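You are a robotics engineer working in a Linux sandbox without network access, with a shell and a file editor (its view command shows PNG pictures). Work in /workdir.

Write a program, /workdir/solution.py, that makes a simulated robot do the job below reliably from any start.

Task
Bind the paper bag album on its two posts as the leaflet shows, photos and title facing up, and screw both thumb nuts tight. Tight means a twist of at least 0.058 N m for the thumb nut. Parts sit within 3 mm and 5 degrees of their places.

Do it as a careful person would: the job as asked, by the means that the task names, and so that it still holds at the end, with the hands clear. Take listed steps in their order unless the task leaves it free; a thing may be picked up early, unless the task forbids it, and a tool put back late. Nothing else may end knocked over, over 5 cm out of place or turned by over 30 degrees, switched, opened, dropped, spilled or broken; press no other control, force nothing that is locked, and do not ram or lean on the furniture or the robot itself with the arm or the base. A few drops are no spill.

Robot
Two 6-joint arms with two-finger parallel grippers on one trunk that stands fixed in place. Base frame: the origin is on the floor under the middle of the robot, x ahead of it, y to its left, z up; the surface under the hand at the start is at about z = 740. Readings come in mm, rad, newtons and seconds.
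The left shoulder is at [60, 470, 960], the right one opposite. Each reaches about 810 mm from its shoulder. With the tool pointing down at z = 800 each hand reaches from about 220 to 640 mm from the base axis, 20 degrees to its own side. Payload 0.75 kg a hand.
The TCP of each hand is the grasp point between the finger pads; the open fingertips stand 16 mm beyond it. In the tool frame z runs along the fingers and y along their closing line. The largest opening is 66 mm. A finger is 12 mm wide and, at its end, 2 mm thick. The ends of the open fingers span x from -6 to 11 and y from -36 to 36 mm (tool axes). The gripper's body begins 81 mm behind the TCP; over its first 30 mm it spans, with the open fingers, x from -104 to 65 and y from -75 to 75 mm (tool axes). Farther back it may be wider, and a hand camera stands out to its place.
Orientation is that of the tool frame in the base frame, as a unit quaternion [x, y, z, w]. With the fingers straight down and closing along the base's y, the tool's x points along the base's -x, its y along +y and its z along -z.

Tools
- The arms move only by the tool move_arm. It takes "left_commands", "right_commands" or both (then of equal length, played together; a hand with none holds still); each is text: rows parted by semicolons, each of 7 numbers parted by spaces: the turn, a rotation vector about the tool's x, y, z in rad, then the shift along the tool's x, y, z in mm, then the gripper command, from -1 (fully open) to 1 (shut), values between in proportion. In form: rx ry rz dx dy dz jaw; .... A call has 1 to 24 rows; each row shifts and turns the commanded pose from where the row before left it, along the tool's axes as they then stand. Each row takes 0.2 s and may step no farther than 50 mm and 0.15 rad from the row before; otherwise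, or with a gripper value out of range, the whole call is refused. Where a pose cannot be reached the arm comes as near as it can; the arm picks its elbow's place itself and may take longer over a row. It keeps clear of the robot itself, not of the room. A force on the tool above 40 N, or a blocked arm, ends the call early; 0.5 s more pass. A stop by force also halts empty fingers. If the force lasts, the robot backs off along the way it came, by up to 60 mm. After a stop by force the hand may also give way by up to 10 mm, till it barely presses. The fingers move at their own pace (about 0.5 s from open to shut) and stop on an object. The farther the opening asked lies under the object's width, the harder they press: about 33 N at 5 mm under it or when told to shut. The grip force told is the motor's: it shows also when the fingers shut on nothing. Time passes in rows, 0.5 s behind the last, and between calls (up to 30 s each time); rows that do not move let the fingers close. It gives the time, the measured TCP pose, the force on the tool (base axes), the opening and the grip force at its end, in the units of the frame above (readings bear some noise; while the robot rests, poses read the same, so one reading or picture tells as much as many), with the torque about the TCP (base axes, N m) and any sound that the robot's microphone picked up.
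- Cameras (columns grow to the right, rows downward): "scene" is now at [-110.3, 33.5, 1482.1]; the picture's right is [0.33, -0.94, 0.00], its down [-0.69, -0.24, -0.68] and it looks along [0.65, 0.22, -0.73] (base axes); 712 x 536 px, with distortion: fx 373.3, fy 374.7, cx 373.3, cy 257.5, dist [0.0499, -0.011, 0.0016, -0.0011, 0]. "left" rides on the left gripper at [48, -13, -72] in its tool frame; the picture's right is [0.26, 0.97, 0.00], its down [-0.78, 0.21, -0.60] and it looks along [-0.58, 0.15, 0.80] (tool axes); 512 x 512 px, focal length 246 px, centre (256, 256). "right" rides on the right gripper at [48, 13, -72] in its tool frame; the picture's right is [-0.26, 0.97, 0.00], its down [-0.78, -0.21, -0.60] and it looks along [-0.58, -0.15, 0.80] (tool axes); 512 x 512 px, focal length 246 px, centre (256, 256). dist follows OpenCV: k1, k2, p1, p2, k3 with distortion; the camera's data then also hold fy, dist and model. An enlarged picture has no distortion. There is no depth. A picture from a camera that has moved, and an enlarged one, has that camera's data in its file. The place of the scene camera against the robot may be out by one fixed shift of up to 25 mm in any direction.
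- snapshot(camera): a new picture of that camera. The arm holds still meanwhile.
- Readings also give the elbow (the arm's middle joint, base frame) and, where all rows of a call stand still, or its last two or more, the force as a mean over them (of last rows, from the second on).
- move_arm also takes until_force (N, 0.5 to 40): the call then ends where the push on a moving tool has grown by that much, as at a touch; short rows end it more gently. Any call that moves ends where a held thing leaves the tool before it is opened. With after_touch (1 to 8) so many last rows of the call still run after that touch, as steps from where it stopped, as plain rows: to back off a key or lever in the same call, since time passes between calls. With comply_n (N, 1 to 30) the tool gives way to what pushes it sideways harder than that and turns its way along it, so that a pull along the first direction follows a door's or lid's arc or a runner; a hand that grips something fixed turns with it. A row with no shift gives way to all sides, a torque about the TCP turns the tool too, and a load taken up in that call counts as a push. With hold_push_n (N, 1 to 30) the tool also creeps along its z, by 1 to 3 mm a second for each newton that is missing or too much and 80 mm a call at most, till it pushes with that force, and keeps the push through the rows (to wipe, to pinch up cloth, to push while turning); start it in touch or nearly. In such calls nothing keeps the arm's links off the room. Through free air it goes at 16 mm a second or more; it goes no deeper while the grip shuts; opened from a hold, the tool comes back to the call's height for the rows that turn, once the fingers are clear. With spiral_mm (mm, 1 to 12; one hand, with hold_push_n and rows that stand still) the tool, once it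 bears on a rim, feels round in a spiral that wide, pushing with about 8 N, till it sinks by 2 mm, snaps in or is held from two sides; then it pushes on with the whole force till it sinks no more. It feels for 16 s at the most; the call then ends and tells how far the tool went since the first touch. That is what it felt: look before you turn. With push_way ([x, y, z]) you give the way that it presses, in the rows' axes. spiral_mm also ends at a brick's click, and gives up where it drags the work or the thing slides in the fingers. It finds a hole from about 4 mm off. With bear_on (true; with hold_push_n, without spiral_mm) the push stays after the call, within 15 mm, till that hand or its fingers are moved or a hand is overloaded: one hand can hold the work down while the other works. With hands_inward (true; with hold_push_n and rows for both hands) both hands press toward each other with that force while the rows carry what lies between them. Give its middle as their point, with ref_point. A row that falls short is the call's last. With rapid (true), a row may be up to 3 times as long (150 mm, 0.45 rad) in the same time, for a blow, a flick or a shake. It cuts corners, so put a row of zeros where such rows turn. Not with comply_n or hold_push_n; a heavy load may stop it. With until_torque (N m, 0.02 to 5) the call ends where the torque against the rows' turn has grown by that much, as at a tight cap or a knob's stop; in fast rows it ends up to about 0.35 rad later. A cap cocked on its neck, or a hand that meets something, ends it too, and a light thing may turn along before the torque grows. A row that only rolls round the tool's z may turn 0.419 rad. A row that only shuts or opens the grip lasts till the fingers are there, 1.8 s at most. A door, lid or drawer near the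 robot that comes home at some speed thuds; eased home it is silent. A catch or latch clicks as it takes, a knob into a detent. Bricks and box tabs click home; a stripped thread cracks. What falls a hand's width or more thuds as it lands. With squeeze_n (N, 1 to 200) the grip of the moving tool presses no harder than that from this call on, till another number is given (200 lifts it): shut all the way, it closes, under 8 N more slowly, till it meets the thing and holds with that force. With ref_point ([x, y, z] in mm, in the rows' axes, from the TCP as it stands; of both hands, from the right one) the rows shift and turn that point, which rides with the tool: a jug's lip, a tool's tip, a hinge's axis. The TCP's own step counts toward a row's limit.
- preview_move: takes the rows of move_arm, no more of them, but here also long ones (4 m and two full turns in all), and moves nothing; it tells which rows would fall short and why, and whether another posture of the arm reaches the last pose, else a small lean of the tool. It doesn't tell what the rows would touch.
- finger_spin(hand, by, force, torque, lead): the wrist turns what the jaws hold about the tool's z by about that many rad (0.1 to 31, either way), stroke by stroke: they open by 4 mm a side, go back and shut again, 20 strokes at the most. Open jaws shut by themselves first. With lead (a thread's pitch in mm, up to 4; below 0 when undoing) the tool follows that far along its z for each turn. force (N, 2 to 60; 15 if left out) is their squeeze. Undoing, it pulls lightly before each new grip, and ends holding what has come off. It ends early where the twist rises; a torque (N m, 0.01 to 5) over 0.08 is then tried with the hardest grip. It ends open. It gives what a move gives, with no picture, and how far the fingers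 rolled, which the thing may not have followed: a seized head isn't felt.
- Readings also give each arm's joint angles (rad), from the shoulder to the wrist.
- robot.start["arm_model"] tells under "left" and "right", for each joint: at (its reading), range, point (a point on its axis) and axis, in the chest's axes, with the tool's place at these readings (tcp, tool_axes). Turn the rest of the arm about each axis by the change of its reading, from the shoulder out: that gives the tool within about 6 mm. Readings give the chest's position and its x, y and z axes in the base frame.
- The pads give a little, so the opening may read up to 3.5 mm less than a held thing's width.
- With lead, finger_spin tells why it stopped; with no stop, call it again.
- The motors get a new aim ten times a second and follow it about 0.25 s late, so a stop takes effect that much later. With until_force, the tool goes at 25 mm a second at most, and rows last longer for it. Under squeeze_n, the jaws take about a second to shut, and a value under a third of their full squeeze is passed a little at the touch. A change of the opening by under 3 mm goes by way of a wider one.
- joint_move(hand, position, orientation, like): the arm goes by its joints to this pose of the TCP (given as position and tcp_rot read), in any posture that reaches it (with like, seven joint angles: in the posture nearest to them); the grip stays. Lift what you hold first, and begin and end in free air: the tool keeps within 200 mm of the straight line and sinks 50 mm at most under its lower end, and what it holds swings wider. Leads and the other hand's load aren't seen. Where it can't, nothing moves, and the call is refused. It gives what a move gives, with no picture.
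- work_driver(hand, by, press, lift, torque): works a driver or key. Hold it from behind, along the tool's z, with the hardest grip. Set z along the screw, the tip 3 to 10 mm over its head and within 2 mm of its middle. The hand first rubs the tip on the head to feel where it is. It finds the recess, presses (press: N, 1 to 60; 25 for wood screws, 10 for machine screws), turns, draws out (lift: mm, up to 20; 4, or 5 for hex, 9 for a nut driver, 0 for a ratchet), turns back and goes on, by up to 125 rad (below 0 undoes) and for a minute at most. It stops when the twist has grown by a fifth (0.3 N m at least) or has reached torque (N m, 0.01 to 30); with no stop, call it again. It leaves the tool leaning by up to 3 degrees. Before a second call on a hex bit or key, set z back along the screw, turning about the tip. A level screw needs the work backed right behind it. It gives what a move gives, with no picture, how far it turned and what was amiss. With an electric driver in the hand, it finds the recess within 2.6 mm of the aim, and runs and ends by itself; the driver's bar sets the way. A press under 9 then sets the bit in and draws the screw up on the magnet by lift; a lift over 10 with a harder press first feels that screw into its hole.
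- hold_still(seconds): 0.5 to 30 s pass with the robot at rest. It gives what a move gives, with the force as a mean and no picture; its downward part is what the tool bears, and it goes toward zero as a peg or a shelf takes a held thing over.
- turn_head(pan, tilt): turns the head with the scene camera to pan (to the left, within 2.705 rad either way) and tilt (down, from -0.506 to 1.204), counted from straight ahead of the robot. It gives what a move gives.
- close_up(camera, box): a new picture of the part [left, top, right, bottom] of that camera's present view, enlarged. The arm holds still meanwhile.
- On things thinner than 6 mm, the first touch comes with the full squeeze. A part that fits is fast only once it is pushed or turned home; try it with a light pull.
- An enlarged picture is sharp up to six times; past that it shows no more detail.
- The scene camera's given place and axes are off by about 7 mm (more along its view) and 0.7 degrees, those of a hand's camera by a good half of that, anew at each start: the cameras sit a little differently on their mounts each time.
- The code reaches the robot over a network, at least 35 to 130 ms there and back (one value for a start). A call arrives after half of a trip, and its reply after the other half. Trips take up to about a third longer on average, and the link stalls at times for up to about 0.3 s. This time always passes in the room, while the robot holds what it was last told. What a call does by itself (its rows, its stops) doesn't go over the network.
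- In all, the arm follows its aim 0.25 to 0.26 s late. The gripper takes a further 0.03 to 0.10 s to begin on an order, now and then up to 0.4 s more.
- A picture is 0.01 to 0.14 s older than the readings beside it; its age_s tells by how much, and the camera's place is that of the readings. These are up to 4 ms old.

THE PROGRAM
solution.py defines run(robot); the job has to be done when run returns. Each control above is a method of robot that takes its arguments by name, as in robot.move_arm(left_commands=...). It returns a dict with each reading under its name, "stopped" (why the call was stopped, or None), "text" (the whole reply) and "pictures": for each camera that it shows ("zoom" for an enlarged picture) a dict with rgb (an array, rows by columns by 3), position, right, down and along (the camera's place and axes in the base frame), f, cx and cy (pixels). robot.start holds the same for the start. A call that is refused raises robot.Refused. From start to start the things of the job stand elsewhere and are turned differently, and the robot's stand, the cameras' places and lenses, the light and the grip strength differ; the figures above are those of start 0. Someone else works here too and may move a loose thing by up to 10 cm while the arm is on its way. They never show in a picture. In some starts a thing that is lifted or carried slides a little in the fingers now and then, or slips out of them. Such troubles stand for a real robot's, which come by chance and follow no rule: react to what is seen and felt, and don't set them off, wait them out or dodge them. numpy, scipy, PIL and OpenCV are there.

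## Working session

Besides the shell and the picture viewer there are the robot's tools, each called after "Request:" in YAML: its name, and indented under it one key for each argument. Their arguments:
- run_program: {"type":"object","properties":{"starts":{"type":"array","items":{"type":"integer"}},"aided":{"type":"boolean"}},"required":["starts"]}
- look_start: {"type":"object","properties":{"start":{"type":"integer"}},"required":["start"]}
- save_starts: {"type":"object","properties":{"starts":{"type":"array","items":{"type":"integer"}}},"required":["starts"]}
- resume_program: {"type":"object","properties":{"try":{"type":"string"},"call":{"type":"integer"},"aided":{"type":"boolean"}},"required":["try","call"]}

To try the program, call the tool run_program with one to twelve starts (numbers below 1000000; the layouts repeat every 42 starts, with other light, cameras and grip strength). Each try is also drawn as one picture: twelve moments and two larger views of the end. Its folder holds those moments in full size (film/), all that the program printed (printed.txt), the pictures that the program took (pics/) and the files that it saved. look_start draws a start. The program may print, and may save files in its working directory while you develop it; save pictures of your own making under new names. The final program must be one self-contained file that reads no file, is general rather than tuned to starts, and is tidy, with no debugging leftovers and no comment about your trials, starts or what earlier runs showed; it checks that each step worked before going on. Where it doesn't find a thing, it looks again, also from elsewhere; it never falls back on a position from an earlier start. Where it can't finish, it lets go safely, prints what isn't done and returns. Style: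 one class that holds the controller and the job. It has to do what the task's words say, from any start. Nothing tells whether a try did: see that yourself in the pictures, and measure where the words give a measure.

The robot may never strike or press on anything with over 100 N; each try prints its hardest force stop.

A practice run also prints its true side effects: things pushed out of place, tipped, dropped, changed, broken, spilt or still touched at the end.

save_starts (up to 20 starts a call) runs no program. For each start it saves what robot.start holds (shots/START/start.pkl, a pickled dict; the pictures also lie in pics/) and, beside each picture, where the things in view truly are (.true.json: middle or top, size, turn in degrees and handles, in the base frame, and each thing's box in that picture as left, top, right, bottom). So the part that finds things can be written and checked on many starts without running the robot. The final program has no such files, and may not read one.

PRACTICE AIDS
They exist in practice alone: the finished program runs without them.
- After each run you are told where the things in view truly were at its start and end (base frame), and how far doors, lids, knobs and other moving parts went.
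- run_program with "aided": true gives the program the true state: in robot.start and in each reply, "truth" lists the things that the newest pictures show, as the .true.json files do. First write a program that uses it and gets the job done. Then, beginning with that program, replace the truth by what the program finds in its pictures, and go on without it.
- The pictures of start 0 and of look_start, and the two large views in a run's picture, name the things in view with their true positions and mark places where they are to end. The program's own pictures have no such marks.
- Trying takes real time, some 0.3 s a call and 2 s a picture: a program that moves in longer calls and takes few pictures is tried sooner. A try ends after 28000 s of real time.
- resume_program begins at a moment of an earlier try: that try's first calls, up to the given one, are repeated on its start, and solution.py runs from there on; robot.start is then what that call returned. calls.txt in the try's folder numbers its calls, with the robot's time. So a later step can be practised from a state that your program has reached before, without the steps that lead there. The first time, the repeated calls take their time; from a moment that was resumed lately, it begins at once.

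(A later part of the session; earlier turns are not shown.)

Request:
run_program:
  starts: [234,276,318,237,279,321,232,274,226,213,53,61]
  aided: true

```text
start 234: the program ran to its end; ended at 681 s after 397 calls; force stops 0; side effects: none; picture: runs/038_start234/film.png
truly, at the start (base frame, mm): paper bag page middle [521.0, -155.0, 819.0], turned -180.0 degrees; spacer strip middle [532.0, 348.0, 760.0], turned -7.0 degrees; paper bag page middle [347.0, -155.0, 819.0], turned -180.0 degrees; spacer strip middle [600.0, 353.0, 760.0], turned -178.0 degrees; paper bag page middle [463.0, -155.0, 819.0], turned -180.0 degrees; spacer strip middle [381.0, 199.0, 760.0], turned -61.0 degrees; paper bag page middle [405.0, -155.0, 819.0], turned -180.0 degrees; spacer strip middle [337.0, 344.0, 760.0], turned -27.0 degrees; floral front cover middle [582.0, -155.0, 822.0], turned -18.0 degrees; thumb nut middle [480.0, 191.0, 765.0], turned -1.0 degrees; post-bound back cover middle [505.0, 80.0, 826.0], turned -90.0 degrees; binding project board middle [465.0, 80.0, 774.0], turned -90.0 degrees
truly, at the end (base frame, mm): paper bag page middle [483.0, 86.0, 810.0], turned -87.0 degrees; spacer strip middle [480.0, 137.0, 820.0], turned -87.0 degrees; paper bag page middle [483.0, 86.0, 818.0], turned -87.0 degrees; spacer strip middle [480.0, 137.0, 828.0], turned 93.0 degrees; paper bag page middle [483.0, 86.0, 826.0], turned -87.0 degrees; spacer strip middle [480.0, 138.0, 812.0], turned -86.0 degrees; paper bag page middle [482.0, 86.0, 834.0], turned -87.0 degrees; floral front cover middle [482.0, 86.0, 839.0], turned -88.0 degrees; thumb nut middle [516.0, 140.0, 853.0], turned 143.0 degrees
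Not done: the near nut (no loose nut was found within reach).

start 276: the program ran to its end; ended at 797 s after 501 calls; force stops 0; side effects: none; picture: runs/038_start276/film.png
truly, at the start (base frame, mm): paper bag page middle [521.0, -155.0, 819.0], turned -180.0 degrees; spacer strip middle [532.0, 348.0, 760.0], turned -7.0 degrees; paper bag page middle [347.0, -155.0, 819.0], turned -180.0 degrees; spacer strip middle [600.0, 353.0, 760.0], turned -178.0 degrees; paper bag page middle [463.0, -155.0, 819.0], turned -180.0 degrees; spacer strip middle [381.0, 199.0, 760.0], turned -61.0 degrees; paper bag page middle [405.0, -155.0, 819.0], turned -180.0 degrees; spacer strip middle [337.0, 344.0, 760.0], turned -27.0 degrees; floral front cover middle [582.0, -155.0, 822.0], turned -18.0 degrees; thumb nut middle [480.0, 191.0, 765.0], turned -1.0 degrees; post-bound back cover middle [505.0, 80.0, 826.0], turned -90.0 degrees; binding project board middle [465.0, 80.0, 774.0], turned -90.0 degrees
truly, at the end (base frame, mm): paper bag page middle [474.0, 87.0, 810.0], turned -85.0 degrees; spacer strip middle [469.0, 140.0, 828.0], turned -86.0 degrees; paper bag page middle [473.0, 87.0, 818.0], turned -86.0 degrees; spacer strip middle [469.0, 138.0, 820.0], turned 94.0 degrees; paper bag page middle [473.0, 87.0, 826.0], turned -86.0 degrees; spacer strip middle [469.0, 139.0, 812.0], turned -85.0 degrees; paper bag page middle [472.0, 87.0, 834.0], turned -86.0 degrees; spacer strip middle [469.0, 139.0, 836.0], turned -86.0 degrees; floral front cover middle [472.0, 87.0, 839.0], turned -87.0 degrees; thumb nut middle [504.0, 142.0, 853.0], turned 111.0 degrees; thumb nut middle [435.0, 136.0, 853.0], turned 143.0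 degrees

start 318: the program ran to its end; ended at 751 s after 459 calls; force stops 0; side effects: none; picture: runs/038_start318/film.png
truly, at the start (base frame, mm): paper bag page middle [521.0, -155.0, 819.0], turned -180.0 degrees; spacer strip middle [532.0, 348.0, 760.0], turned -7.0 degrees; paper bag page middle [347.0, -155.0, 819.0], turned -180.0 degrees; spacer strip middle [600.0, 353.0, 760.0], turned -178.0 degrees; paper bag page middle [463.0, -155.0, 819.0], turned -180.0 degrees; spacer strip middle [381.0, 199.0, 760.0], turned -61.0 degrees; paper bag page middle [405.0, -155.0, 819.0], turned -180.0 degrees; spacer strip middle [337.0, 344.0, 760.0], turned -27.0 degrees; floral front cover middle [582.0, -155.0, 822.0], turned -18.0 degrees; thumb nut middle [480.0, 191.0, 765.0], turned -1.0 degrees; post-bound back cover middle [505.0, 80.0, 826.0], turned -90.0 degrees; binding project board middle [465.0, 80.0, 774.0], turned -90.0 degrees
truly, at the end (base frame, mm): paper bag page middle [468.0, 87.0, 810.0], turned -84.0 degrees; spacer strip middle [462.0, 139.0, 820.0], turned -85.0 degrees; paper bag page middle [468.0, 87.0, 818.0], turned -84.0 degrees; spacer strip middle [463.0, 139.0, 828.0], turned 95.0 degrees; paper bag page middle [466.0, 87.0, 826.0], turned -86.0 degrees; spacer strip middle [463.0, 139.0, 812.0], turned -84.0 degrees; paper bag page middle [467.0, 87.0, 834.0], turned -86.0 degrees; spacer strip middle [463.0, 139.0, 836.0], turned -86.0 degrees; floral front cover middle [466.0, 87.0, 839.0], turned -86.0 degrees; thumb nut middle [428.0, 136.0, 853.0], turned -152.0 degrees; thumb nut middle [498.0, 142.0, 853.0], turned 147.0 degrees

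start 237: the program ran to its end; ended at 711 s after 455 calls; force stops 0; side effects: none; picture: runs/038_start237/film.png
truly, at the start (base frame, mm): paper bag page middle [521.0, -155.0, 819.0], turned -180.0 degrees; spacer strip middle [441.0, 342.0, 760.0], turned 176.0 degrees; paper bag page middle [347.0, -155.0, 819.0], turned -180.0 degrees; spacer strip middle [610.0, -20.0, 760.0], turned -9.0 degrees; paper bag page middle [463.0, -155.0, 819.0], turned -180.0 degrees; spacer strip middle [518.0, 269.0, 760.0], turned 147.0 degrees; paper bag page middle [405.0, -155.0, 819.0], turned -180.0 degrees; spacer strip middle [337.0, 333.0, 760.0], turned -46.0 degrees; floral front cover middle [582.0, -155.0, 822.0], turned -22.0 degrees; thumb nut middle [344.0, 71.0, 765.0], turned 111.0 degrees; thumb nut middle [446.0, 167.0, 765.0], turned 67.0 degrees; post-bound back cover middle [505.0, 80.0, 826.0], turned -90.0 degrees; binding project board middle [465.0, 80.0, 774.0], turned -90.0 degrees
truly, at the end (base frame, mm): paper bag page middle [472.0, 66.0, 810.0], turned -95.0 degrees; spacer strip middle [476.0, 118.0, 820.0], turned 85.0 degrees; paper bag page middle [472.0, 66.0, 818.0], turned -95.0 degrees; paper bag page middle [470.0, 66.0, 826.0], turned -97.0 degrees; spacer strip middle [476.0, 118.0, 812.0], turned 85.0 degrees; paper bag page middle [470.0, 66.0, 834.0], turned -97.0 degrees; spacer strip middle [477.0, 117.0, 828.0], turned 84.0 degrees; floral front cover middle [470.0, 66.0, 839.0], turned -97.0 degrees; thumb nut middle [511.0, 114.0, 853.0], turned 34.0 degrees; thumb nut middle [441.0, 121.0, 853.0], turned 170.0 degrees

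start 279: the program ran to its end; ended at 776 s after 519 calls; force stops 0; side effects: none; picture: runs/038_start279/film.png
truly, at the start (base frame, mm): paper bag page middle [521.0, -155.0, 819.0], turned -180.0 degrees; spacer strip middle [441.0, 342.0, 760.0], turned 176.0 degrees; paper bag page middle [347.0, -155.0, 819.0], turned -180.0 degrees; spacer strip middle [610.0, -20.0, 760.0], turned -9.0 degrees; paper bag page middle [463.0, -155.0, 819.0], turned -180.0 degrees; spacer strip middle [518.0, 269.0, 760.0], turned 147.0 degrees; paper bag page middle [405.0, -155.0, 819.0], turned -180.0 degrees; spacer strip middle [337.0, 333.0, 760.0], turned -46.0 degrees; floral front cover middle [582.0, -155.0, 822.0], turned -22.0 degrees; thumb nut middle [344.0, 71.0, 765.0], turned 111.0 degrees; thumb nut middle [446.0, 167.0, 765.0], turned 67.0 degrees; post-bound back cover middle [505.0, 80.0, 826.0], turned -90.0 degrees; binding project board middle [465.0, 80.0, 774.0], turned -90.0 degrees
truly, at the end (base frame, mm): paper bag page middle [473.0, 66.0, 810.0], turned -95.0 degrees; spacer strip middle [477.0, 118.0, 820.0], turned 85.0 degrees; paper bag page middle [473.0, 66.0, 818.0], turned -95.0 degrees; spacer strip middle [477.0, 119.0, 836.0], turned 85.0 degrees; paper bag page middle [472.0, 66.0, 826.0], turned -95.0 degrees; spacer strip middle [477.0, 118.0, 812.0], turned 85.0 degrees; paper bag page middle [472.0, 67.0, 834.0], turned -95.0 degrees; spacer strip middle [477.0, 118.0, 828.0], turned 85.0 degrees; floral front cover middle [472.0, 67.0, 839.0], turned -95.0 degrees; thumb nut middle [512.0, 115.0, 853.0], turned 47.0 degrees; thumb nut middle [442.0, 121.0, 853.0], turned 171.0 degrees

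start 321: the program ran to its end; ended at 660 s after 451 calls; force stops 0; side effects: none; picture: runs/038_start321/film.png
truly, at the start (base frame, mm): paper bag page middle [521.0, -155.0, 819.0], turned -180.0 degrees; spacer strip middle [441.0, 342.0, 760.0], turned 176.0 degrees; paper bag page middle [347.0, -155.0, 819.0], turned -180.0 degrees; spacer strip middle [610.0, -20.0, 760.0], turned -9.0 degrees; paper bag page middle [463.0, -155.0, 819.0], turned -180.0 degrees; spacer strip middle [518.0, 269.0, 760.0], turned 147.0 degrees; paper bag page middle [405.0, -155.0, 819.0], turned -180.0 degrees; spacer strip middle [337.0, 333.0, 760.0], turned -46.0 degrees; floral front cover middle [582.0, -155.0, 822.0], turned -22.0 degrees; thumb nut middle [344.0, 71.0, 765.0], turned 111.0 degrees; thumb nut middle [446.0, 167.0, 765.0], turned 67.0 degrees; post-bound back cover middle [505.0, 80.0, 826.0], turned -90.0 degrees; binding project board middle [465.0, 80.0, 774.0], turned -90.0 degrees
truly, at the end (base frame, mm): paper bag page middle [472.0, 66.0, 810.0], turned -95.0 degrees; spacer strip middle [477.0, 118.0, 820.0], turned 85.0 degrees; paper bag page middle [472.0, 66.0, 818.0], turned -96.0 degrees; paper bag page middle [472.0, 67.0, 826.0], turned -96.0 degrees; spacer strip middle [476.0, 118.0, 812.0], turned 85.0 degrees; paper bag page middle [471.0, 66.0, 834.0], turned -96.0 degrees; spacer strip middle [476.0, 118.0, 828.0], turned 85.0 degrees; floral front cover middle [470.0, 67.0, 839.0], turned -96.0 degrees; thumb nut middle [511.0, 115.0, 853.0], turned 61.0 degrees; thumb nut middle [442.0, 121.0, 853.0], turned 168.0 degrees

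start 232: the program ran to its end; ended at 715 s after 477 calls; force stops 0; side effects: none; picture: runs/038_start232/film.png
truly, at the start (base frame, mm): paper bag page middle [571.0, -205.0, 819.0], turned -180.0 degrees; spacer strip middle [603.0, -96.0, 760.0], turned -101.0 degrees; paper bag page middle [397.0, -205.0, 819.0], turned -180.0 degrees; spacer strip middle [438.0, -43.0, 760.0], turned -18.0 degrees; paper bag page middle [513.0, -205.0, 819.0], turned -180.0 degrees; spacer strip middle [400.0, 323.0, 760.0], turned -80.0 degrees; paper bag page middle [455.0, -205.0, 819.0], turned -180.0 degrees; spacer strip middle [384.0, 77.0, 760.0], turned 45.0 degrees; floral front cover middle [632.0, -205.0, 822.0], turned -21.0 degrees; thumb nut middle [574.0, 424.0, 748.0], turned -175.0 degrees; thumb nut middle [474.0, 224.0, 765.0], turned 33.0 degrees; post-bound back cover middle [555.0, 30.0, 826.0], turned -90.0 degrees; binding project board middle [515.0, 30.0, 774.0], turned -90.0 degrees
truly, at the end (base frame, mm): paper bag page middle [555.0, 30.0, 810.0], turned -89.0 degrees; spacer strip middle [554.0, 82.0, 836.0], turned 90.0 degrees; paper bag page middle [555.0, 30.0, 818.0], turned -89.0 degrees; spacer strip middle [554.0, 83.0, 828.0], turned 90.0 degrees; paper bag page middle [554.0, 30.0, 826.0], turned -90.0 degrees; spacer strip middle [554.0, 82.0, 812.0], turned 91.0 degrees; paper bag page middle [554.0, 30.0, 834.0], turned -90.0 degrees; spacer strip middle [554.0, 82.0, 820.0], turned 91.0 degrees; floral front cover middle [554.0, 30.0, 839.0], turned -90.0 degrees; thumb nut middle [520.0, 82.0, 853.0], turned -23.0 degrees; thumb nut middle [590.0, 82.0, 853.0], turned -38.0 degrees

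start 274: the program ran to its end; ended at 610 s after 400 calls; force stops 0; side effects: none; picture: runs/038_start274/film.png
truly, at the start (base frame, mm): paper bag page middle [571.0, -205.0, 819.0], turned -180.0 degrees; spacer strip middle [603.0, -96.0, 760.0], turned -101.0 degrees; paper bag page middle [397.0, -205.0, 819.0], turned -180.0 degrees; spacer strip middle [438.0, -43.0, 760.0], turned -18.0 degrees; paper bag page middle [513.0, -205.0, 819.0], turned -180.0 degrees; spacer strip middle [400.0, 323.0, 760.0], turned -80.0 degrees; paper bag page middle [455.0, -205.0, 819.0], turned -180.0 degrees; spacer strip middle [384.0, 77.0, 760.0], turned 45.0 degrees; floral front cover middle [632.0, -205.0, 822.0], turned -22.0 degrees; thumb nut middle [574.0, 424.0, 748.0], turned -175.0 degrees; thumb nut middle [474.0, 224.0, 765.0], turned 33.0 degrees; post-bound back cover middle [555.0, 30.0, 826.0], turned -90.0 degrees; binding project board middle [515.0, 30.0, 774.0], turned -90.0 degrees
truly, at the end (base frame, mm): paper bag page middle [555.0, 29.0, 810.0], turned -90.0 degrees; spacer strip middle [555.0, 81.0, 836.0], turned 90.0 degrees; paper bag page middle [556.0, 29.0, 818.0], turned -89.0 degrees; spacer strip middle [556.0, 81.0, 828.0], turned 91.0 degrees; paper bag page middle [555.0, 29.0, 826.0], turned -90.0 degrees; spacer strip middle [555.0, 81.0, 812.0], turned 90.0 degrees; paper bag page middle [555.0, 29.0, 834.0], turned -90.0 degrees; spacer strip middle [555.0, 81.0, 820.0], turned 91.0 degrees; floral front cover middle [555.0, 29.0, 839.0], turned -90.0 degrees; thumb nut middle [521.0, 81.0, 853.0], turned -22.0 degrees; thumb nut middle [591.0, 81.0, 853.0], turned -38.0 degrees

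start 226: the program ran to its end; ended at 873 s after 555 calls; force stops 0; side effects: none; picture: runs/038_start226/film.png
truly, at the start (base frame, mm): paper bag page middle [521.0, -155.0, 819.0], turned -180.0 degrees; spacer strip middle [350.0, -41.0, 760.0], turned 77.0 degrees; paper bag page middle [347.0, -155.0, 819.0], turned -180.0 degrees; spacer strip middle [416.0, 372.0, 760.0], turned 27.0 degrees; paper bag page middle [463.0, -155.0, 819.0], turned -180.0 degrees; spacer strip middle [328.0, 285.0, 760.0], turned 23.0 degrees; paper bag page middle [405.0, -155.0, 819.0], turned -180.0 degrees; spacer strip middle [413.0, 170.0, 760.0], turned -81.0 degrees; floral front cover middle [582.0, -155.0, 822.0], turned -19.0 degrees; thumb nut middle [536.0, 199.0, 765.0], turned -84.0 degrees; post-bound back cover middle [505.0, 80.0, 826.0], turned -90.0 degrees; binding project board middle [465.0, 80.0, 774.0], turned -90.0 degrees
truly, at the end (base frame, mm): paper bag page middle [468.0, 86.0, 810.0], turned -85.0 degrees; paper bag page middle [468.0, 86.0, 818.0], turned -86.0 degrees; spacer strip middle [464.0, 138.0, 828.0], turned -86.0 degrees; paper bag page middle [468.0, 86.0, 826.0], turned -86.0 degrees; spacer strip middle [464.0, 138.0, 820.0], turned -86.0 degrees; paper bag page middle [467.0, 86.0, 834.0], turned -86.0 degrees; spacer strip middle [464.0, 138.0, 812.0], turned -85.0 degrees; floral front cover middle [467.0, 86.0, 839.0], turned -86.0 degrees; thumb nut middle [498.0, 142.0, 853.0], turned 28.0 degrees; thumb nut middle [428.0, 135.0, 853.0], turned 75.0 degrees

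start 213: the program ran to its end; ended at 643 s after 394 calls; force stops 0; side effects: none; picture: runs/038_start213/film.png
truly, at the start (base frame, mm): paper bag page middle [521.0, -55.0, 819.0], turned -180.0 degrees; spacer strip middle [339.0, 325.0, 760.0], turned 40.0 degrees; paper bag page middle [347.0, -55.0, 819.0], turned -180.0 degrees; spacer strip middle [370.0, 145.0, 760.0], turned -10.0 degrees; paper bag page middle [463.0, -55.0, 819.0], turned -180.0 degrees; spacer strip middle [360.0, 432.0, 760.0], turned -68.0 degrees; paper bag page middle [405.0, -55.0, 819.0], turned -180.0 degrees; spacer strip middle [461.0, 284.0, 760.0], turned 120.0 degrees; floral front cover middle [582.0, -55.0, 822.0], turned -19.0 degrees; thumb nut middle [664.0, 138.0, 747.0], turned 20.0 degrees; thumb nut middle [622.0, 293.0, 765.0], turned -141.0 degrees; post-bound back cover middle [505.0, 180.0, 826.0], turned -90.0 degrees; binding project board middle [465.0, 180.0, 774.0], turned -90.0 degrees
truly, at the end (base frame, mm): paper bag page middle [506.0, 180.0, 810.0], turned -89.0 degrees; spacer strip middle [506.0, 232.0, 820.0], turned -90.0 degrees; paper bag page middle [506.0, 180.0, 818.0], turned -90.0 degrees; spacer strip middle [505.0, 231.0, 812.0], turned 90.0 degrees; paper bag page middle [505.0, 179.0, 826.0], turned -90.0 degrees; spacer strip middle [506.0, 231.0, 828.0], turned 90.0 degrees; paper bag page middle [504.0, 179.0, 834.0], turned -90.0 degrees; spacer strip middle [505.0, 231.0, 836.0], turned -90.0 degrees; floral front cover middle [504.0, 179.0, 839.0], turned -90.0 degrees; thumb nut middle [470.0, 232.0, 853.0], turned -23.0 degrees; thumb nut middle [540.0, 232.0, 853.0], turned -78.0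 degrees; post-bound back cover middle [505.0, 180.0, 826.0], turned -90.0 degrees

start 53: the program ran to its end; ended at 534 s after 347 calls; force stops 0; side effects: none; picture: runs/038_start53/film.png
truly, at the start (base frame, mm): paper bag page middle [521.0, -55.0, 819.0], turned -180.0 degrees; spacer strip middle [434.0, 336.0, 760.0], turned 167.0 degrees; paper bag page middle [347.0, -55.0, 819.0], turned -180.0 degrees; spacer strip middle [344.0, 308.0, 760.0], turned 71.0 degrees; paper bag page middle [463.0, -55.0, 819.0], turned -180.0 degrees; spacer strip middle [613.0, 413.0, 760.0], turned 5.0 degrees; paper bag page middle [405.0, -55.0, 819.0], turned -180.0 degrees; spacer strip middle [530.0, 311.0, 760.0], turned -2.0 degrees; floral front cover middle [582.0, -55.0, 822.0], turned -24.0 degrees; thumb nut middle [381.0, 157.0, 765.0], turned 23.0 degrees; thumb nut middle [394.0, 89.0, 765.0], turned 86.0 degrees; post-bound back cover middle [505.0, 180.0, 826.0], turned -90.0 degrees; binding project board middle [465.0, 180.0, 774.0], turned -90.0 degrees
truly, at the end (base frame, mm): paper bag page middle [505.0, 179.0, 810.0], turned -90.0 degrees; spacer strip middle [506.0, 232.0, 820.0], turned 90.0 degrees; paper bag page middle [505.0, 179.0, 818.0], turned -91.0 degrees; spacer strip middle [505.0, 232.0, 828.0], turned -90.0 degrees; paper bag page middle [504.0, 179.0, 826.0], turned -91.0 degrees; paper bag page middle [504.0, 179.0, 834.0], turned -91.0 degrees; spacer strip middle [505.0, 231.0, 812.0], turned -91.0 degrees; floral front cover middle [503.0, 179.0, 839.0], turned -91.0 degrees; thumb nut middle [470.0, 232.0, 853.0], turned 23.0 degrees; thumb nut middle [540.0, 232.0, 853.0], turned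 86.0 degrees; post-bound back cover middle [505.0, 180.0, 826.0], turned -90.0 degrees

start 61: the program ran to its end; ended at 525 s after 366 calls; force stops 0; side effects: none; picture: runs/038_start61/film.png
truly, at the start (base frame, mm): paper bag page middle [521.0, -255.0, 819.0], turned -180.0 degrees; spacer strip middle [618.0, 83.0, 760.0], turned 172.0 degrees; paper bag page middle [347.0, -255.0, 819.0], turned -180.0 degrees; spacer strip middle [520.0, 192.0, 770.0], turned -90.0 degrees; paper bag page middle [463.0, -255.0, 819.0], turned -180.0 degrees; spacer strip middle [339.0, 94.0, 760.0], turned -35.0 degrees; paper bag page middle [405.0, -255.0, 819.0], turned -180.0 degrees; spacer strip middle [416.0, 269.0, 760.0], turned 137.0 degrees; floral front cover middle [582.0, -255.0, 822.0], turned -17.0 degrees; thumb nut middle [462.0, 131.0, 765.0], turned -100.0 degrees; thumb nut middle [531.0, 244.0, 765.0], turned -126.0 degrees; post-bound back cover middle [505.0, -20.0, 826.0], turned -90.0 degrees; binding project board middle [465.0, -20.0, 774.0], turned -90.0 degrees
truly, at the end (base frame, mm): paper bag page middle [505.0, -20.0, 810.0], turned -91.0 degrees; spacer strip middle [505.0, 32.0, 836.0], turned -91.0 degrees; paper bag page middle [505.0, -19.0, 818.0], turned -91.0 degrees; spacer strip middle [506.0, 33.0, 820.0], turned -91.0 degrees; paper bag page middle [504.0, -19.0, 826.0], turned -91.0 degrees; spacer strip middle [506.0, 32.0, 812.0], turned -91.0 degrees; paper bag page middle [504.0, -19.0, 834.0], turned -91.0 degrees; spacer strip middle [506.0, 33.0, 828.0], turned 89.0 degrees; floral front cover middle [504.0, -19.0, 839.0], turned -91.0 degrees; thumb nut middle [540.0,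 32.0, 853.0], turned -121.0 degrees; thumb nut middle [470.0, 32.0, 853.0], turned -149.0 degrees; cloth middle [674.0, 483.0, 746.0], its own corners [[536.0, 585.0, 743.0], [535.0, 378.0, 745.0], [825.0, 403.0, 741.0], [812.0, 541.0, 741.0]], 59% lying open
```

```bash
cd /workdir; grep -H "TROUBLE\|NOT THERE\|MISSED\|STOP\|SOUND\|PULL\|BEARINGS" runs/038_*/out.txt | sed 's/runs.038_start//; s/.out.txt//; s/array//g' | grep -v "^[0-9]*:[0-9] *BEAR\|^[0-9]*:1[0-5] *BEAR" | cut -c1-170
```

```text
226:54 STOP stopped in row 4 (left hand): the held thing left the tool; the commanded pose is now the measured one t: 82.6 | left_position: [600.4, 101.2, 801.7] | left_t
226:55 TROUBLE RuntimeError('a part slipped out of the left hand') send:425 < follow:446 < glide:461 < take:1667 < carry:1700 < free_nuts:1737
226:80 STOP stopped in row 4 (left hand): the held thing left the tool; the commanded pose is now the measured one t: 126.2 | left_position: [600.5, 100.9, 801.5] | left_
226:81 TROUBLE RuntimeError('a part slipped out of the left hand') send:425 < follow:446 < glide:461 < take:1667 < carry:1700 < free_nuts:1737
226:105 STOP stopped in row 3 (left hand): the held thing left the tool; the commanded pose is now the measured one t: 170.9 | left_position: [601.8, 103.0, 805.5] | left
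226:106 TROUBLE RuntimeError('a part slipped out of the left hand') send:425 < follow:446 < glide:461 < take:1667 < carry:1700 < free_nuts:1737
226:129 STOP stopped in row 4 (left hand): the held thing left the tool; the commanded pose is now the measured one t: 212.0 | left_position: [598.9, 102.3, 801.8] | left
226:130 TROUBLE RuntimeError('a part slipped out of the left hand') send:425 < follow:446 < glide:461 < take:1667 < carry:1700 < free_nuts:1737
226:148   PULL left [  8. 232. 777.] [ 0.  0. -1.]
226:150   PULLED 25 [-15.95   3.4    1.99] [22.6, -2.8, -9.8] 5.9 [(([-10.,   2., 774.]), 2.0), (([ 30.,   3., 826.]), 2.0)]
226:152   PULLED 50 [-40.48   4.72   2.74] [22.4, -3.1, -14.3] 6.2 [(([-25.,   4., 774.]), 4.0), (([ 14.,   6., 826.]), 4.0)]
226:154   PULLED 70.0 [-59.52   4.4    3.12] [20.6, 0.4, -8.9] 6.5 [(([-37.,   3., 774.]), 6.0), (([  2.,   7., 826.]), 6.0)]
226:156 STOP None t: 262.7 | left_position: [413.9, 318.2, 780.0] | left_tcp_rot: [0.66, 0.751, -0.003, 0.013] | left_ft_force: [-0.8, 1.0, 0.3] | left_mean force: [-0.45
226:162   BEARINGS [428.17  76.78   0.  ] 4.730180207857396 []
226:509 STOP stopped (left hand): the held thing left the tool; the commanded pose is now the measured one t: 805.3 | left_position: [495.4, 216.1, 814.1] | left_tcp_rot:
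226:510 TROUBLE RuntimeError('a part slipped out of the left hand') send:425 < follow:446 < travel:866 < set_nut:1833 < fasten:1947
232:198   MISSED
232:290   MISSED
234:55   PULL left [  8. 232. 777.] [ 0.  0. -1.]
234:57   PULLED 25 [-13.66   2.4    2.69] [23.4, -2.0, -9.2] 6.1 [(([ -8.,   2., 774.]), 1.0), (([ 32.,   3., 826.]), 1.0)]
234:59   PULLED 50 [-34.35   4.35   4.67] [23.0, 0.3, -8.7] 6.1 [(([-21.,   4., 774.]), 3.0), (([ 19.,   6., 826.]), 3.0)]
234:60 STOP stopped in row 7 (left hand): the held thing left the tool; the commanded pose is now the measured one t: 103.0 | left_position: [422.2, 313.4, 780.0] | left_
234:62   PULLED 70.0 [-50.96   1.55   2.71] [-1.5, -0.1, -0.4] 0.0 [(([-22.,   4., 774.]), 3.0), (([ 18.,   6., 826.]), 3.0)]
234:70   BEARINGS [442.24  90.72   0.  ] 3.033202276565474 []
234:372 TROUBLE RuntimeError('no loose nut was found within reach') fetch:1718 < fasten:1946
234:377 TROUBLE RuntimeError('no loose nut was found within reach') fetch:1718 < fasten:1946
234:383 TROUBLE RuntimeError('no loose nut was found within reach') fetch:1718 < fasten:1946
234:388 TROUBLE RuntimeError('no loose nut was found within reach') fetch:1718 < fasten:1946
234:393 TROUBLE RuntimeError('no loose nut was found within reach') fetch:1718 < fasten:1946
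237:255   PULL right [  -2.  -238.5  780. ] [ 0.  0. -1.]
237:257   PULLED 25 [-14.29  -5.05   0.24] [22.2, 8.6, -10.0] 20.0 [(([-10.,  -4., 774.]), -2.0), (([ 30.,  -5., 826.]), -2.0)]
237:259   PULLED 50 [-35.69  -9.24   0.64] [22.5, 4.7, -9.4] 20.2 [(([-23.,  -9., 774.]), -4.0), (([ 17., -11., 826.]), -4.0)]
237:261   PULLED 70.0 [-52.26 -10.31   1.31] [23.5, 3.7, -9.6] 20.2 [(([-34., -10., 774.]), -5.0), (([  6., -14., 826.]), -5.0)]
237:268   BEARINGS [422.56  86.15   0.  ] -5.585006284623784 []
237:304   MISSED
237:321   MISSED
276:48   PULL left [  8. 232. 777.] [ 0.  0. -1.]
276:50   PULLED 25 [-13.05   2.89   2.38] [23.3, -3.6, -9.3] 5.9 [(([ -8.,   3., 774.]), 1.0), (([ 32.,   4., 826.]), 1.0)]
276:52   PULLED 50 [-35.89   5.03   3.95] [22.3, -0.3, -8.7] 6.2 [(([-22.,   5., 774.]), 3.0), (([ 18.,   7., 826.]), 3.0)]
276:53 STOP stopped in row 10 (left hand): the held thing left the tool; the commanded pose is now the measured one t: 89.7 | left_position: [406.9, 310.7, 781.2] | left_
276:55   PULLED 70.0 [-66.61  -1.08   4.12] [-3.3, 1.7, -0.4] 0.0 [(([-31.,   4., 774.]), 5.0), (([  9.,   7., 826.]), 5.0)]
276:62   BEARINGS [428.13  85.05   0.  ] 5.041372129093724 []
276:93   NOT THERE
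276:130   NOT THERE
276:155 STOP stopped in row 4 (left hand): the held thing left the tool; the commanded pose is now the measured one t: 285.1 | left_position: [561.4, 81.3, 811.5] | left_
276:156 TROUBLE RuntimeError('a part slipped out of the left hand') send:425 < follow:446 < glide:461 < take:1667 < carry:1700 < free_nuts:1737
279:242   PULL right [  -2.  -238.5  780. ] [ 0.  0. -1.]
279:244   PULLED 25 [-12.77  -3.61   0.34] [23.5, 10.1, -9.4] 20.1 [(([ -9.,  -4., 774.]), -1.0), (([ 31.,  -5., 826.]), -2.0)]
279:246   PULLED 50 [-33.27  -8.16   0.97] [23.3, 6.1, -9.8] 20.1 [(([-21.,  -9., 774.]), -3.0), (([ 18., -11., 826.]), -4.0)]
279:248   PULLED 70.0 [-50.48 -10.23   1.4 ] [24.1, 3.6, -8.0] 20.1 [(([-32., -11., 774.]), -5.0), (([  8., -15., 826.]), -5.0)]
279:256   BEARINGS [424.74  85.91   0.  ] -4.800034504539878 []
279:292   MISSED
279:306   MISSED
279:322   MISSED
279:338   MISSED
279:352   MISSED
279:367   MISSED
279:381   MISSED
279:381 TROUBLE RuntimeError('no strip could be taken') fetch:1721 < bind_strip:1742
318:61   PULL left [  8. 232. 777.] [ 0.  0. -1.]
318:63   PULLED 25 [-16.19   2.97   0.29] [23.0, -1.9, -10.7] 5.9 [(([-10.,   3., 774.]), 2.0), (([ 30.,   4., 826.]), 2.0)]
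318:65   PULLED 50 [-38.27   4.41   1.18] [19.3, 0.1, -11.8] 6.1 [(([-24.,   4., 774.]), 4.0), (([ 16.,   7., 826.]), 4.0)]
318:67   PULLED 70.0 [-59.53   3.55   1.57] [21.6, -2.6, -10.0] 6.5 [(([-37.,   3., 774.]), 5.0), (([  3.,   8., 826.]), 5.0)]
318:74   BEARINGS [422.66  78.56   0.  ] 5.25116522571651 []
318:117 STOP stopped in row 24 (left hand): the held thing left the tool; the commanded pose is now the measured one t: 212.9 | left_position: [379.4, 32.0, 864.0] | left
318:118 TROUBLE RuntimeError('a part slipped out of the left hand') send:425 < follow:446 < travel:866 < put_down:1678 < carry:1705 < free_nuts:1737
321:247   PULL right [  -2.  -238.5  780. ] [ 0.  0. -1.]
321:249   PULLED 25 [-13.21  -3.4    0.21] [22.8, 9.8, -9.8] 20.2 [(([ -9.,  -4., 774.]), -2.0), (([ 31.,  -6., 826.]), -1.0)]
321:251   PULLED 50 [-33.45  -7.63   0.71] [22.6, 5.2, -10.3] 20.2 [(([-22.,  -9., 774.]), -3.0), (([ 18., -12., 826.]), -3.0)]
321:253   PULLED 70.0 [-51.31  -9.46   1.43] [17.8, 0.3, -3.6] 20.5 [(([-33., -11., 774.]), -5.0), (([  7., -15., 826.]), -5.0)]
321:260   BEARINGS [429.14  70.73   0.  ] -4.844870684426604 []
321:298   MISSED
321:315   MISSED
61:244   MISSED
61:257   NOT THERE
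```

```bash
cd /workdir; for s in 279 237 232; do echo == $s; awk '$1>180' runs/038_start$s/out.txt | grep "plan strip\|jaws 0 ->\|MISSED\|settle.* in [0-9]*$" | grep -A4 "plan strip" | grep -v "^--\|settle" | cut -c1-140 | head -34; done
```

```text
== 279
282   plan strip19 right 23.7 [-110.  -90.  760.] [145.49 -99.05 760.  ] tool [ 0.28  0.3  -0.91] skew 0.60
290   jaws 0 -> 21.7 12.6 dt 1.7
292   MISSED
296   plan strip22 right 39.4 [-110.  -90.  760.] [143.75 -98.2  760.  ] tool [ 0.3   0.27 -0.91] skew 0.60
304   jaws 0 -> 18.8 11.8 dt 6.1
306   MISSED
310   plan strip25 right 59.1 [-110.  -90.  760.] [142.69 -97.65 760.  ] tool [ 0.32  0.26 -0.91] skew 0.60
320   jaws 0 -> 20.3 12.4 dt 2.2
322   MISSED
327   plan strip28 right 42.2 [-110.  -90.  760.] [140.56 -96.25 760.  ] tool [ 0.34  0.4  -0.85] skew 0.30
336   jaws 0 -> 17.9 11.8 dt 1.2
338   MISSED
342   plan strip31 right 53.5 [-110.  -90.  760.] [139.51 -95.28 760.  ] tool [ 0.27  0.3  -0.91] skew 0.30
350   jaws 0 -> 18.2 12.2 dt 1.1
352   MISSED
357   plan strip34 right 63.1 [-110.  -90.  760.] [139.16 -94.5  760.  ] tool [ 0.28  0.3  -0.91] skew 0.30
365   jaws 0 -> 18.2 12.5 dt 1.2
367   MISSED
371   plan strip37 right 74.3 [-110.  -90.  760.] [139.86 -94.15 760.  ] tool [ 0.28  0.29 -0.91] skew 0.30
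379   jaws 0 -> 17.9 11.8 dt 1.5
381   MISSED
391   plan strip40 right 85.7 [-110.  -90.  760.] [139.75 -93.45 760.  ] tool [ 0.2   0.19 -0.96] skew 0.30
399   jaws 0 -> 15.4 12.2 dt 1.3
411   plan strip43 left 0.9 final [-109.91  -89.16  760.  ] tool [-0.11 -0.25 -0.96] skew 0.00
420   jaws 0 -> 15.4 12.6 dt 1.2
== 237
188   plan strip14 left 0.9 final [-127.96  253.09  760.  ] tool [-0.2  -0.19 -0.96] skew 0.00
203   jaws 0 -> 15.4 12.1 dt 1.2
294   plan strip20 right 23.6 [-110.  -90.  760.] [145.69 -98.98 760.  ] tool [ 0.28  0.3  -0.91] skew 0.60
302   jaws 0 -> 21.8 12.5 dt 3.9
304   MISSED
308   plan strip24 right 39.5 [-110.  -90.  760.] [144.37 -98.42 760.  ] tool [ 0.31  0.26 -0.91] skew 0.60
319   jaws 0 -> 22.2 12.7 dt 5.8
321   MISSED
325   plan strip28 right 20.2 [-110.  -90.  760.] [144.65 -98.35 760.  ] tool [ 0.19  0.49 -0.85] skew 0.00
334   jaws 0 -> 15.4 12.4 dt 1.4
345   plan strip32 left 1.3 final [-110.5   -89.48  760.  ] tool [ 0.13  0.05 -0.99] skew 0.00
354   jaws 0 -> 15.4 13.3 dt 1.4
== 232
184   plan strip7 left 7.6 final [-76.87 -72.85 760.  ] tool [-0.01 -0.41 -0.91] skew 0.30
196   jaws 0 -> 18.5 11.9 dt 1.4
198   MISSED
203   plan strip13 right 9.0 [-130.  -70.  760.] [-77.23 -72.85 760.  ] tool [ 0.04  0.13 -0.99] skew 0.00
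213   jaws 0 -> 15.4 11.8 dt 1.4
224   plan strip17 left 1.7 final [-130.77  -71.45  760.  ] tool [-0.   -0.41 -0.91] skew 0.00
232   jaws 0 -> 15.0 13.0 dt 1.2
277   plan strip16 right 17.4 [-130.   10.  760.] [  88.3 -125.8  760. ] tool [ 0.74  0.08 -0.67] skew 0.30
288   jaws 0 -> 0.0 8.0 dt 1.8
290   MISSED
312   plan strip22 right 11.1 [-130.   10.  760.] [ 95.45 -88.9  760.  ] tool [ 0.46  0.26 -0.85] skew 0.00
322   jaws 0 -> 15.4 12.6 dt 1.4
334   plan strip24 left 1.7 final [-129.9    11.33  760.  ] tool [-0.01 -0.41 -0.91] skew 0.00
342   jaws 0 -> 15.0 12.5 dt 1.2
```

```bash
cd /workdir; for s in 226 276 318; do echo == $s; awk '$1<200' runs/038_start$s/out.txt | grep "plan nut\|jaws 0 ->\|MISSED\|NOT THERE\|slipped\|loose fit\|PULL " | cut -c1-150 | head -24; done; awk '$1>225 && $1<275' runs/038_start61/out.txt | cut -c1-170 | grep -v "settle\|look"
```

```text
== 226
44   plan nut10 left 29.1 [-130.   -10.   764.5] [128.95  14.96 764.5 ] tool [ 0.05 -0.5  -0.87] skew 0.38
48   loose fit 0.49 share 0.69 [129.38  15.03 764.5 ] moved [0.43 0.06 0.  ] 0.0
53   jaws 0 -> 16.5 11.9 dt 1.4
55 TROUBLE RuntimeError('a part slipped out of the left hand') send:425 < follow:446 < glide:461 < take:1667 < carry:1700 < free_nuts:1737
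68   plan nut16 left 29.6 [-130.   -10.   764.5] [128.8   13.93 764.5 ] tool [ 0.05 -0.5  -0.87] skew 0.38
72   loose fit 0.49 share 0.69 [128.63  13.73 764.5 ] moved [-0.17 -0.2   0.  ] 0.0
79   jaws 0 -> 15.4 12.9 dt 1.4
81 TROUBLE RuntimeError('a part slipped out of the left hand') send:425 < follow:446 < glide:461 < take:1667 < carry:1700 < free_nuts:1737
93   plan nut22 left 23.3 [-130.   -10.   764.5] [128.03  12.94 764.5 ] tool [ 0.14 -0.48 -0.87] skew 0.38
97   loose fit 0.55 share 0.56 [128.17  12.94 764.5 ] moved [0.14 0.   0.  ] 0.0
104   jaws 0 -> 14.0 12.9 dt 1.6
106 TROUBLE RuntimeError('a part slipped out of the left hand') send:425 < follow:446 < glide:461 < take:1667 < carry:1700 < free_nuts:1737
118   plan nut28 left 26.2 [-130.   -10.   764.5] [128.28  12.43 764.5 ] tool [ 0.14 -0.48 -0.87] skew 0.38
122   loose fit 0.49 share 0.56 [127.88  13.4  764.5 ] moved [-0.4   0.97  0.  ] 0.0
128   jaws 0 -> 15.6 12.0 dt 1.4
130 TROUBLE RuntimeError('a part slipped out of the left hand') send:425 < follow:446 < glide:461 < take:1667 < carry:1700 < free_nuts:1737
142   plan nut34 left 25.6 [-130.   -10.   764.5] [128.14  12.69 764.5 ] tool [ 0.14 -0.48 -0.87] skew 0.38
148   jaws 0 -> 5.9 33.1 dt 1.2
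148   PULL left [  8. 232. 777.] [ 0.  0. -1.]
189   plan nut34 left 14.2 [-130.   -10.   764.5] [128.14  12.69 764.5 ] tool [ 0.2  -0.04 -0.98] skew 0.00
193   loose fit 0.53 share 0.52 [129.11  12.56 764.5 ] moved [ 0.97 -0.14  0.  ] 0.0
199   jaws 0 -> 16.5 11.8 dt 1.4
== 276
48   jaws 0 -> 5.9 22.1 dt 1.1
48   PULL left [  8. 232. 777.] [ 0.  0. -1.]
89   plan nut10 left 22.2 [-130.   -30.   764.5] [119.46 -11.96 764.5 ] tool [ 0.09 -0.19 -0.98] skew 0.19
93   loose fit 0.66 share 0.33 [118.52 -12.13 764.5 ] moved [-0.94 -0.17  0.  ] 0.0
93   NOT THERE
126   plan nut29 left 21.3 [-130.   -30.   764.5] [118.64 -12.03 764.5 ] tool [ 0.09 -0.19 -0.98] skew 0.19
130   loose fit 0.64 share 0.31 [118.78 -12.46 764.5 ] moved [ 0.14 -0.43  0.  ] 0.0
130   NOT THERE
144   plan nut36 left 23.0 [-130.   -30.   764.5] [118.89 -12.33 764.5 ] tool [ 0.09 -0.19 -0.98] skew 0.19
148   loose fit 0.67 share 0.33 [118.72 -12.39 764.5 ] moved [-0.17 -0.06  0.  ] 0.0
154   jaws 0 -> 14.6 12.5 dt 1.8
156 TROUBLE RuntimeError('a part slipped out of the left hand') send:425 < follow:446 < glide:461 < take:1667 < carry:1700 < free_nuts:1737
172   plan nut43 left 25.3 [-130.   -30.   764.5] [122.4  -14.28 764.5 ] tool [ 0.09 -0.19 -0.98] skew 0.19
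176   loose fit 0.54 share 0.50 [122.46 -14.2  764.5 ] moved [0.06 0.09 0.  ] 0.0
180   jaws 0 -> 17.4 12.0 dt 1.0
== 318
61   jaws 0 -> 5.9 33.1 dt 1.1
61   PULL left [  8. 232. 777.] [ 0.  0. -1.]
104   plan nut11 left 19.1 [-130.   -30.   764.5] [119.   -11.74 764.5 ] tool [ 0.09 -0.19 -0.98] skew 0.19
108   loose fit 0.68 share 0.35 [118.31 -12.06 764.5 ] moved [-0.69 -0.32  0.  ] 0.0
115   jaws 0 -> 12.9 11.4 dt 1.5
118 TROUBLE RuntimeError('a part slipped out of the left hand') send:425 < follow:446 < travel:866 < put_down:1678 < carry:1705 < free_nuts:1737
143   jaws 0 -> 6.7 33.0 dt 1.1
168   loose fit 0.81 share 1.00 [-83.7  119.21 760.  ] moved [ 0.   -0.09  0.  ] -0.2
173   jaws 0 -> 15.4 12.5 dt 1.4
196   jaws 0 -> 6.7 33.0 dt 1.0
226   holes fit 0.54 moved [ 0.01 -0.18  0.64  0.01  0.04  0.74] rel [-0.03 -0.46 -3.37  0.17 -0.35 -3.34]
227   jaws 14 -> 13.8 0.1 dt 1.5
229   posts fit 0.35 [ 4.82 51.81 74.77 51.65]
229   uppermost page
229 CHECK bind_sheet3
229 STEP bind_strip (1, 0) t 324.8 real 473
229   plan strip15 left 13.5 final [152.8  103.25 760.  ] tool [ 0.28 -0.56 -0.78] skew 0.60
233   jaws 34.28 -> 34.0 0.1 dt 2.3
238   loose fit 0.82 share 0.89 [152.87 103.05 760.  ] moved [ 0.07 -0.2   0.  ] 0.0
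242   jaws 0 -> 22.2 9.2 dt 1.2
243   jaws 34.28 -> 34.0 0.0 dt 0.9
244   MISSED
244   TRUTH page[39, -1, 810] y-91 t0; strip[153, 103, 760] y176 t0; page[39, 0, 818] y-91 t0; strip[40, 52, 820] y-91 t0; page[39, 0, 826] y-91 t0; strip[40, 51, 812] y-
248   survey n[-3, 152, 764] n[66, 264, 764]
253   plan strip18 left 21.2 final [152.95 103.4  760.  ] tool [ 0.14 -0.61 -0.78] skew 0.30
254   jaws 27.02 -> 27.2 0.0 dt 3.0
257   loose fit 0.24 share 0.97 [158.03 102.73 760.  ] moved [ 5.08 -0.67  0.  ] 3.8
257   NOT THERE
257   TRUTH page[39, -1, 810] y-91 t0; strip[132, 125, 760] y177 t0; page[39, 0, 818] y-91 t0; strip[40, 52, 820] y-91 t0; page[39, 0, 826] y-91 t0; strip[40, 51, 812] y-
261   survey s[132, 126, 760] n[-3, 152, 764] n[66, 264, 764]
261   plan strip19 left 10.0 final [132.4 125.6 760. ] tool [-0.03 -0.57 -0.82] skew 0.00
262   jaws 23.0 -> 23.2 0.2 dt 1.9
265   loose fit 0.83 share 1.00 [131.49 125.27 760.  ] moved [-0.91 -0.33  0.  ] 0.3
269   jaws 0 -> 15.2 12.4 dt 1.1
```

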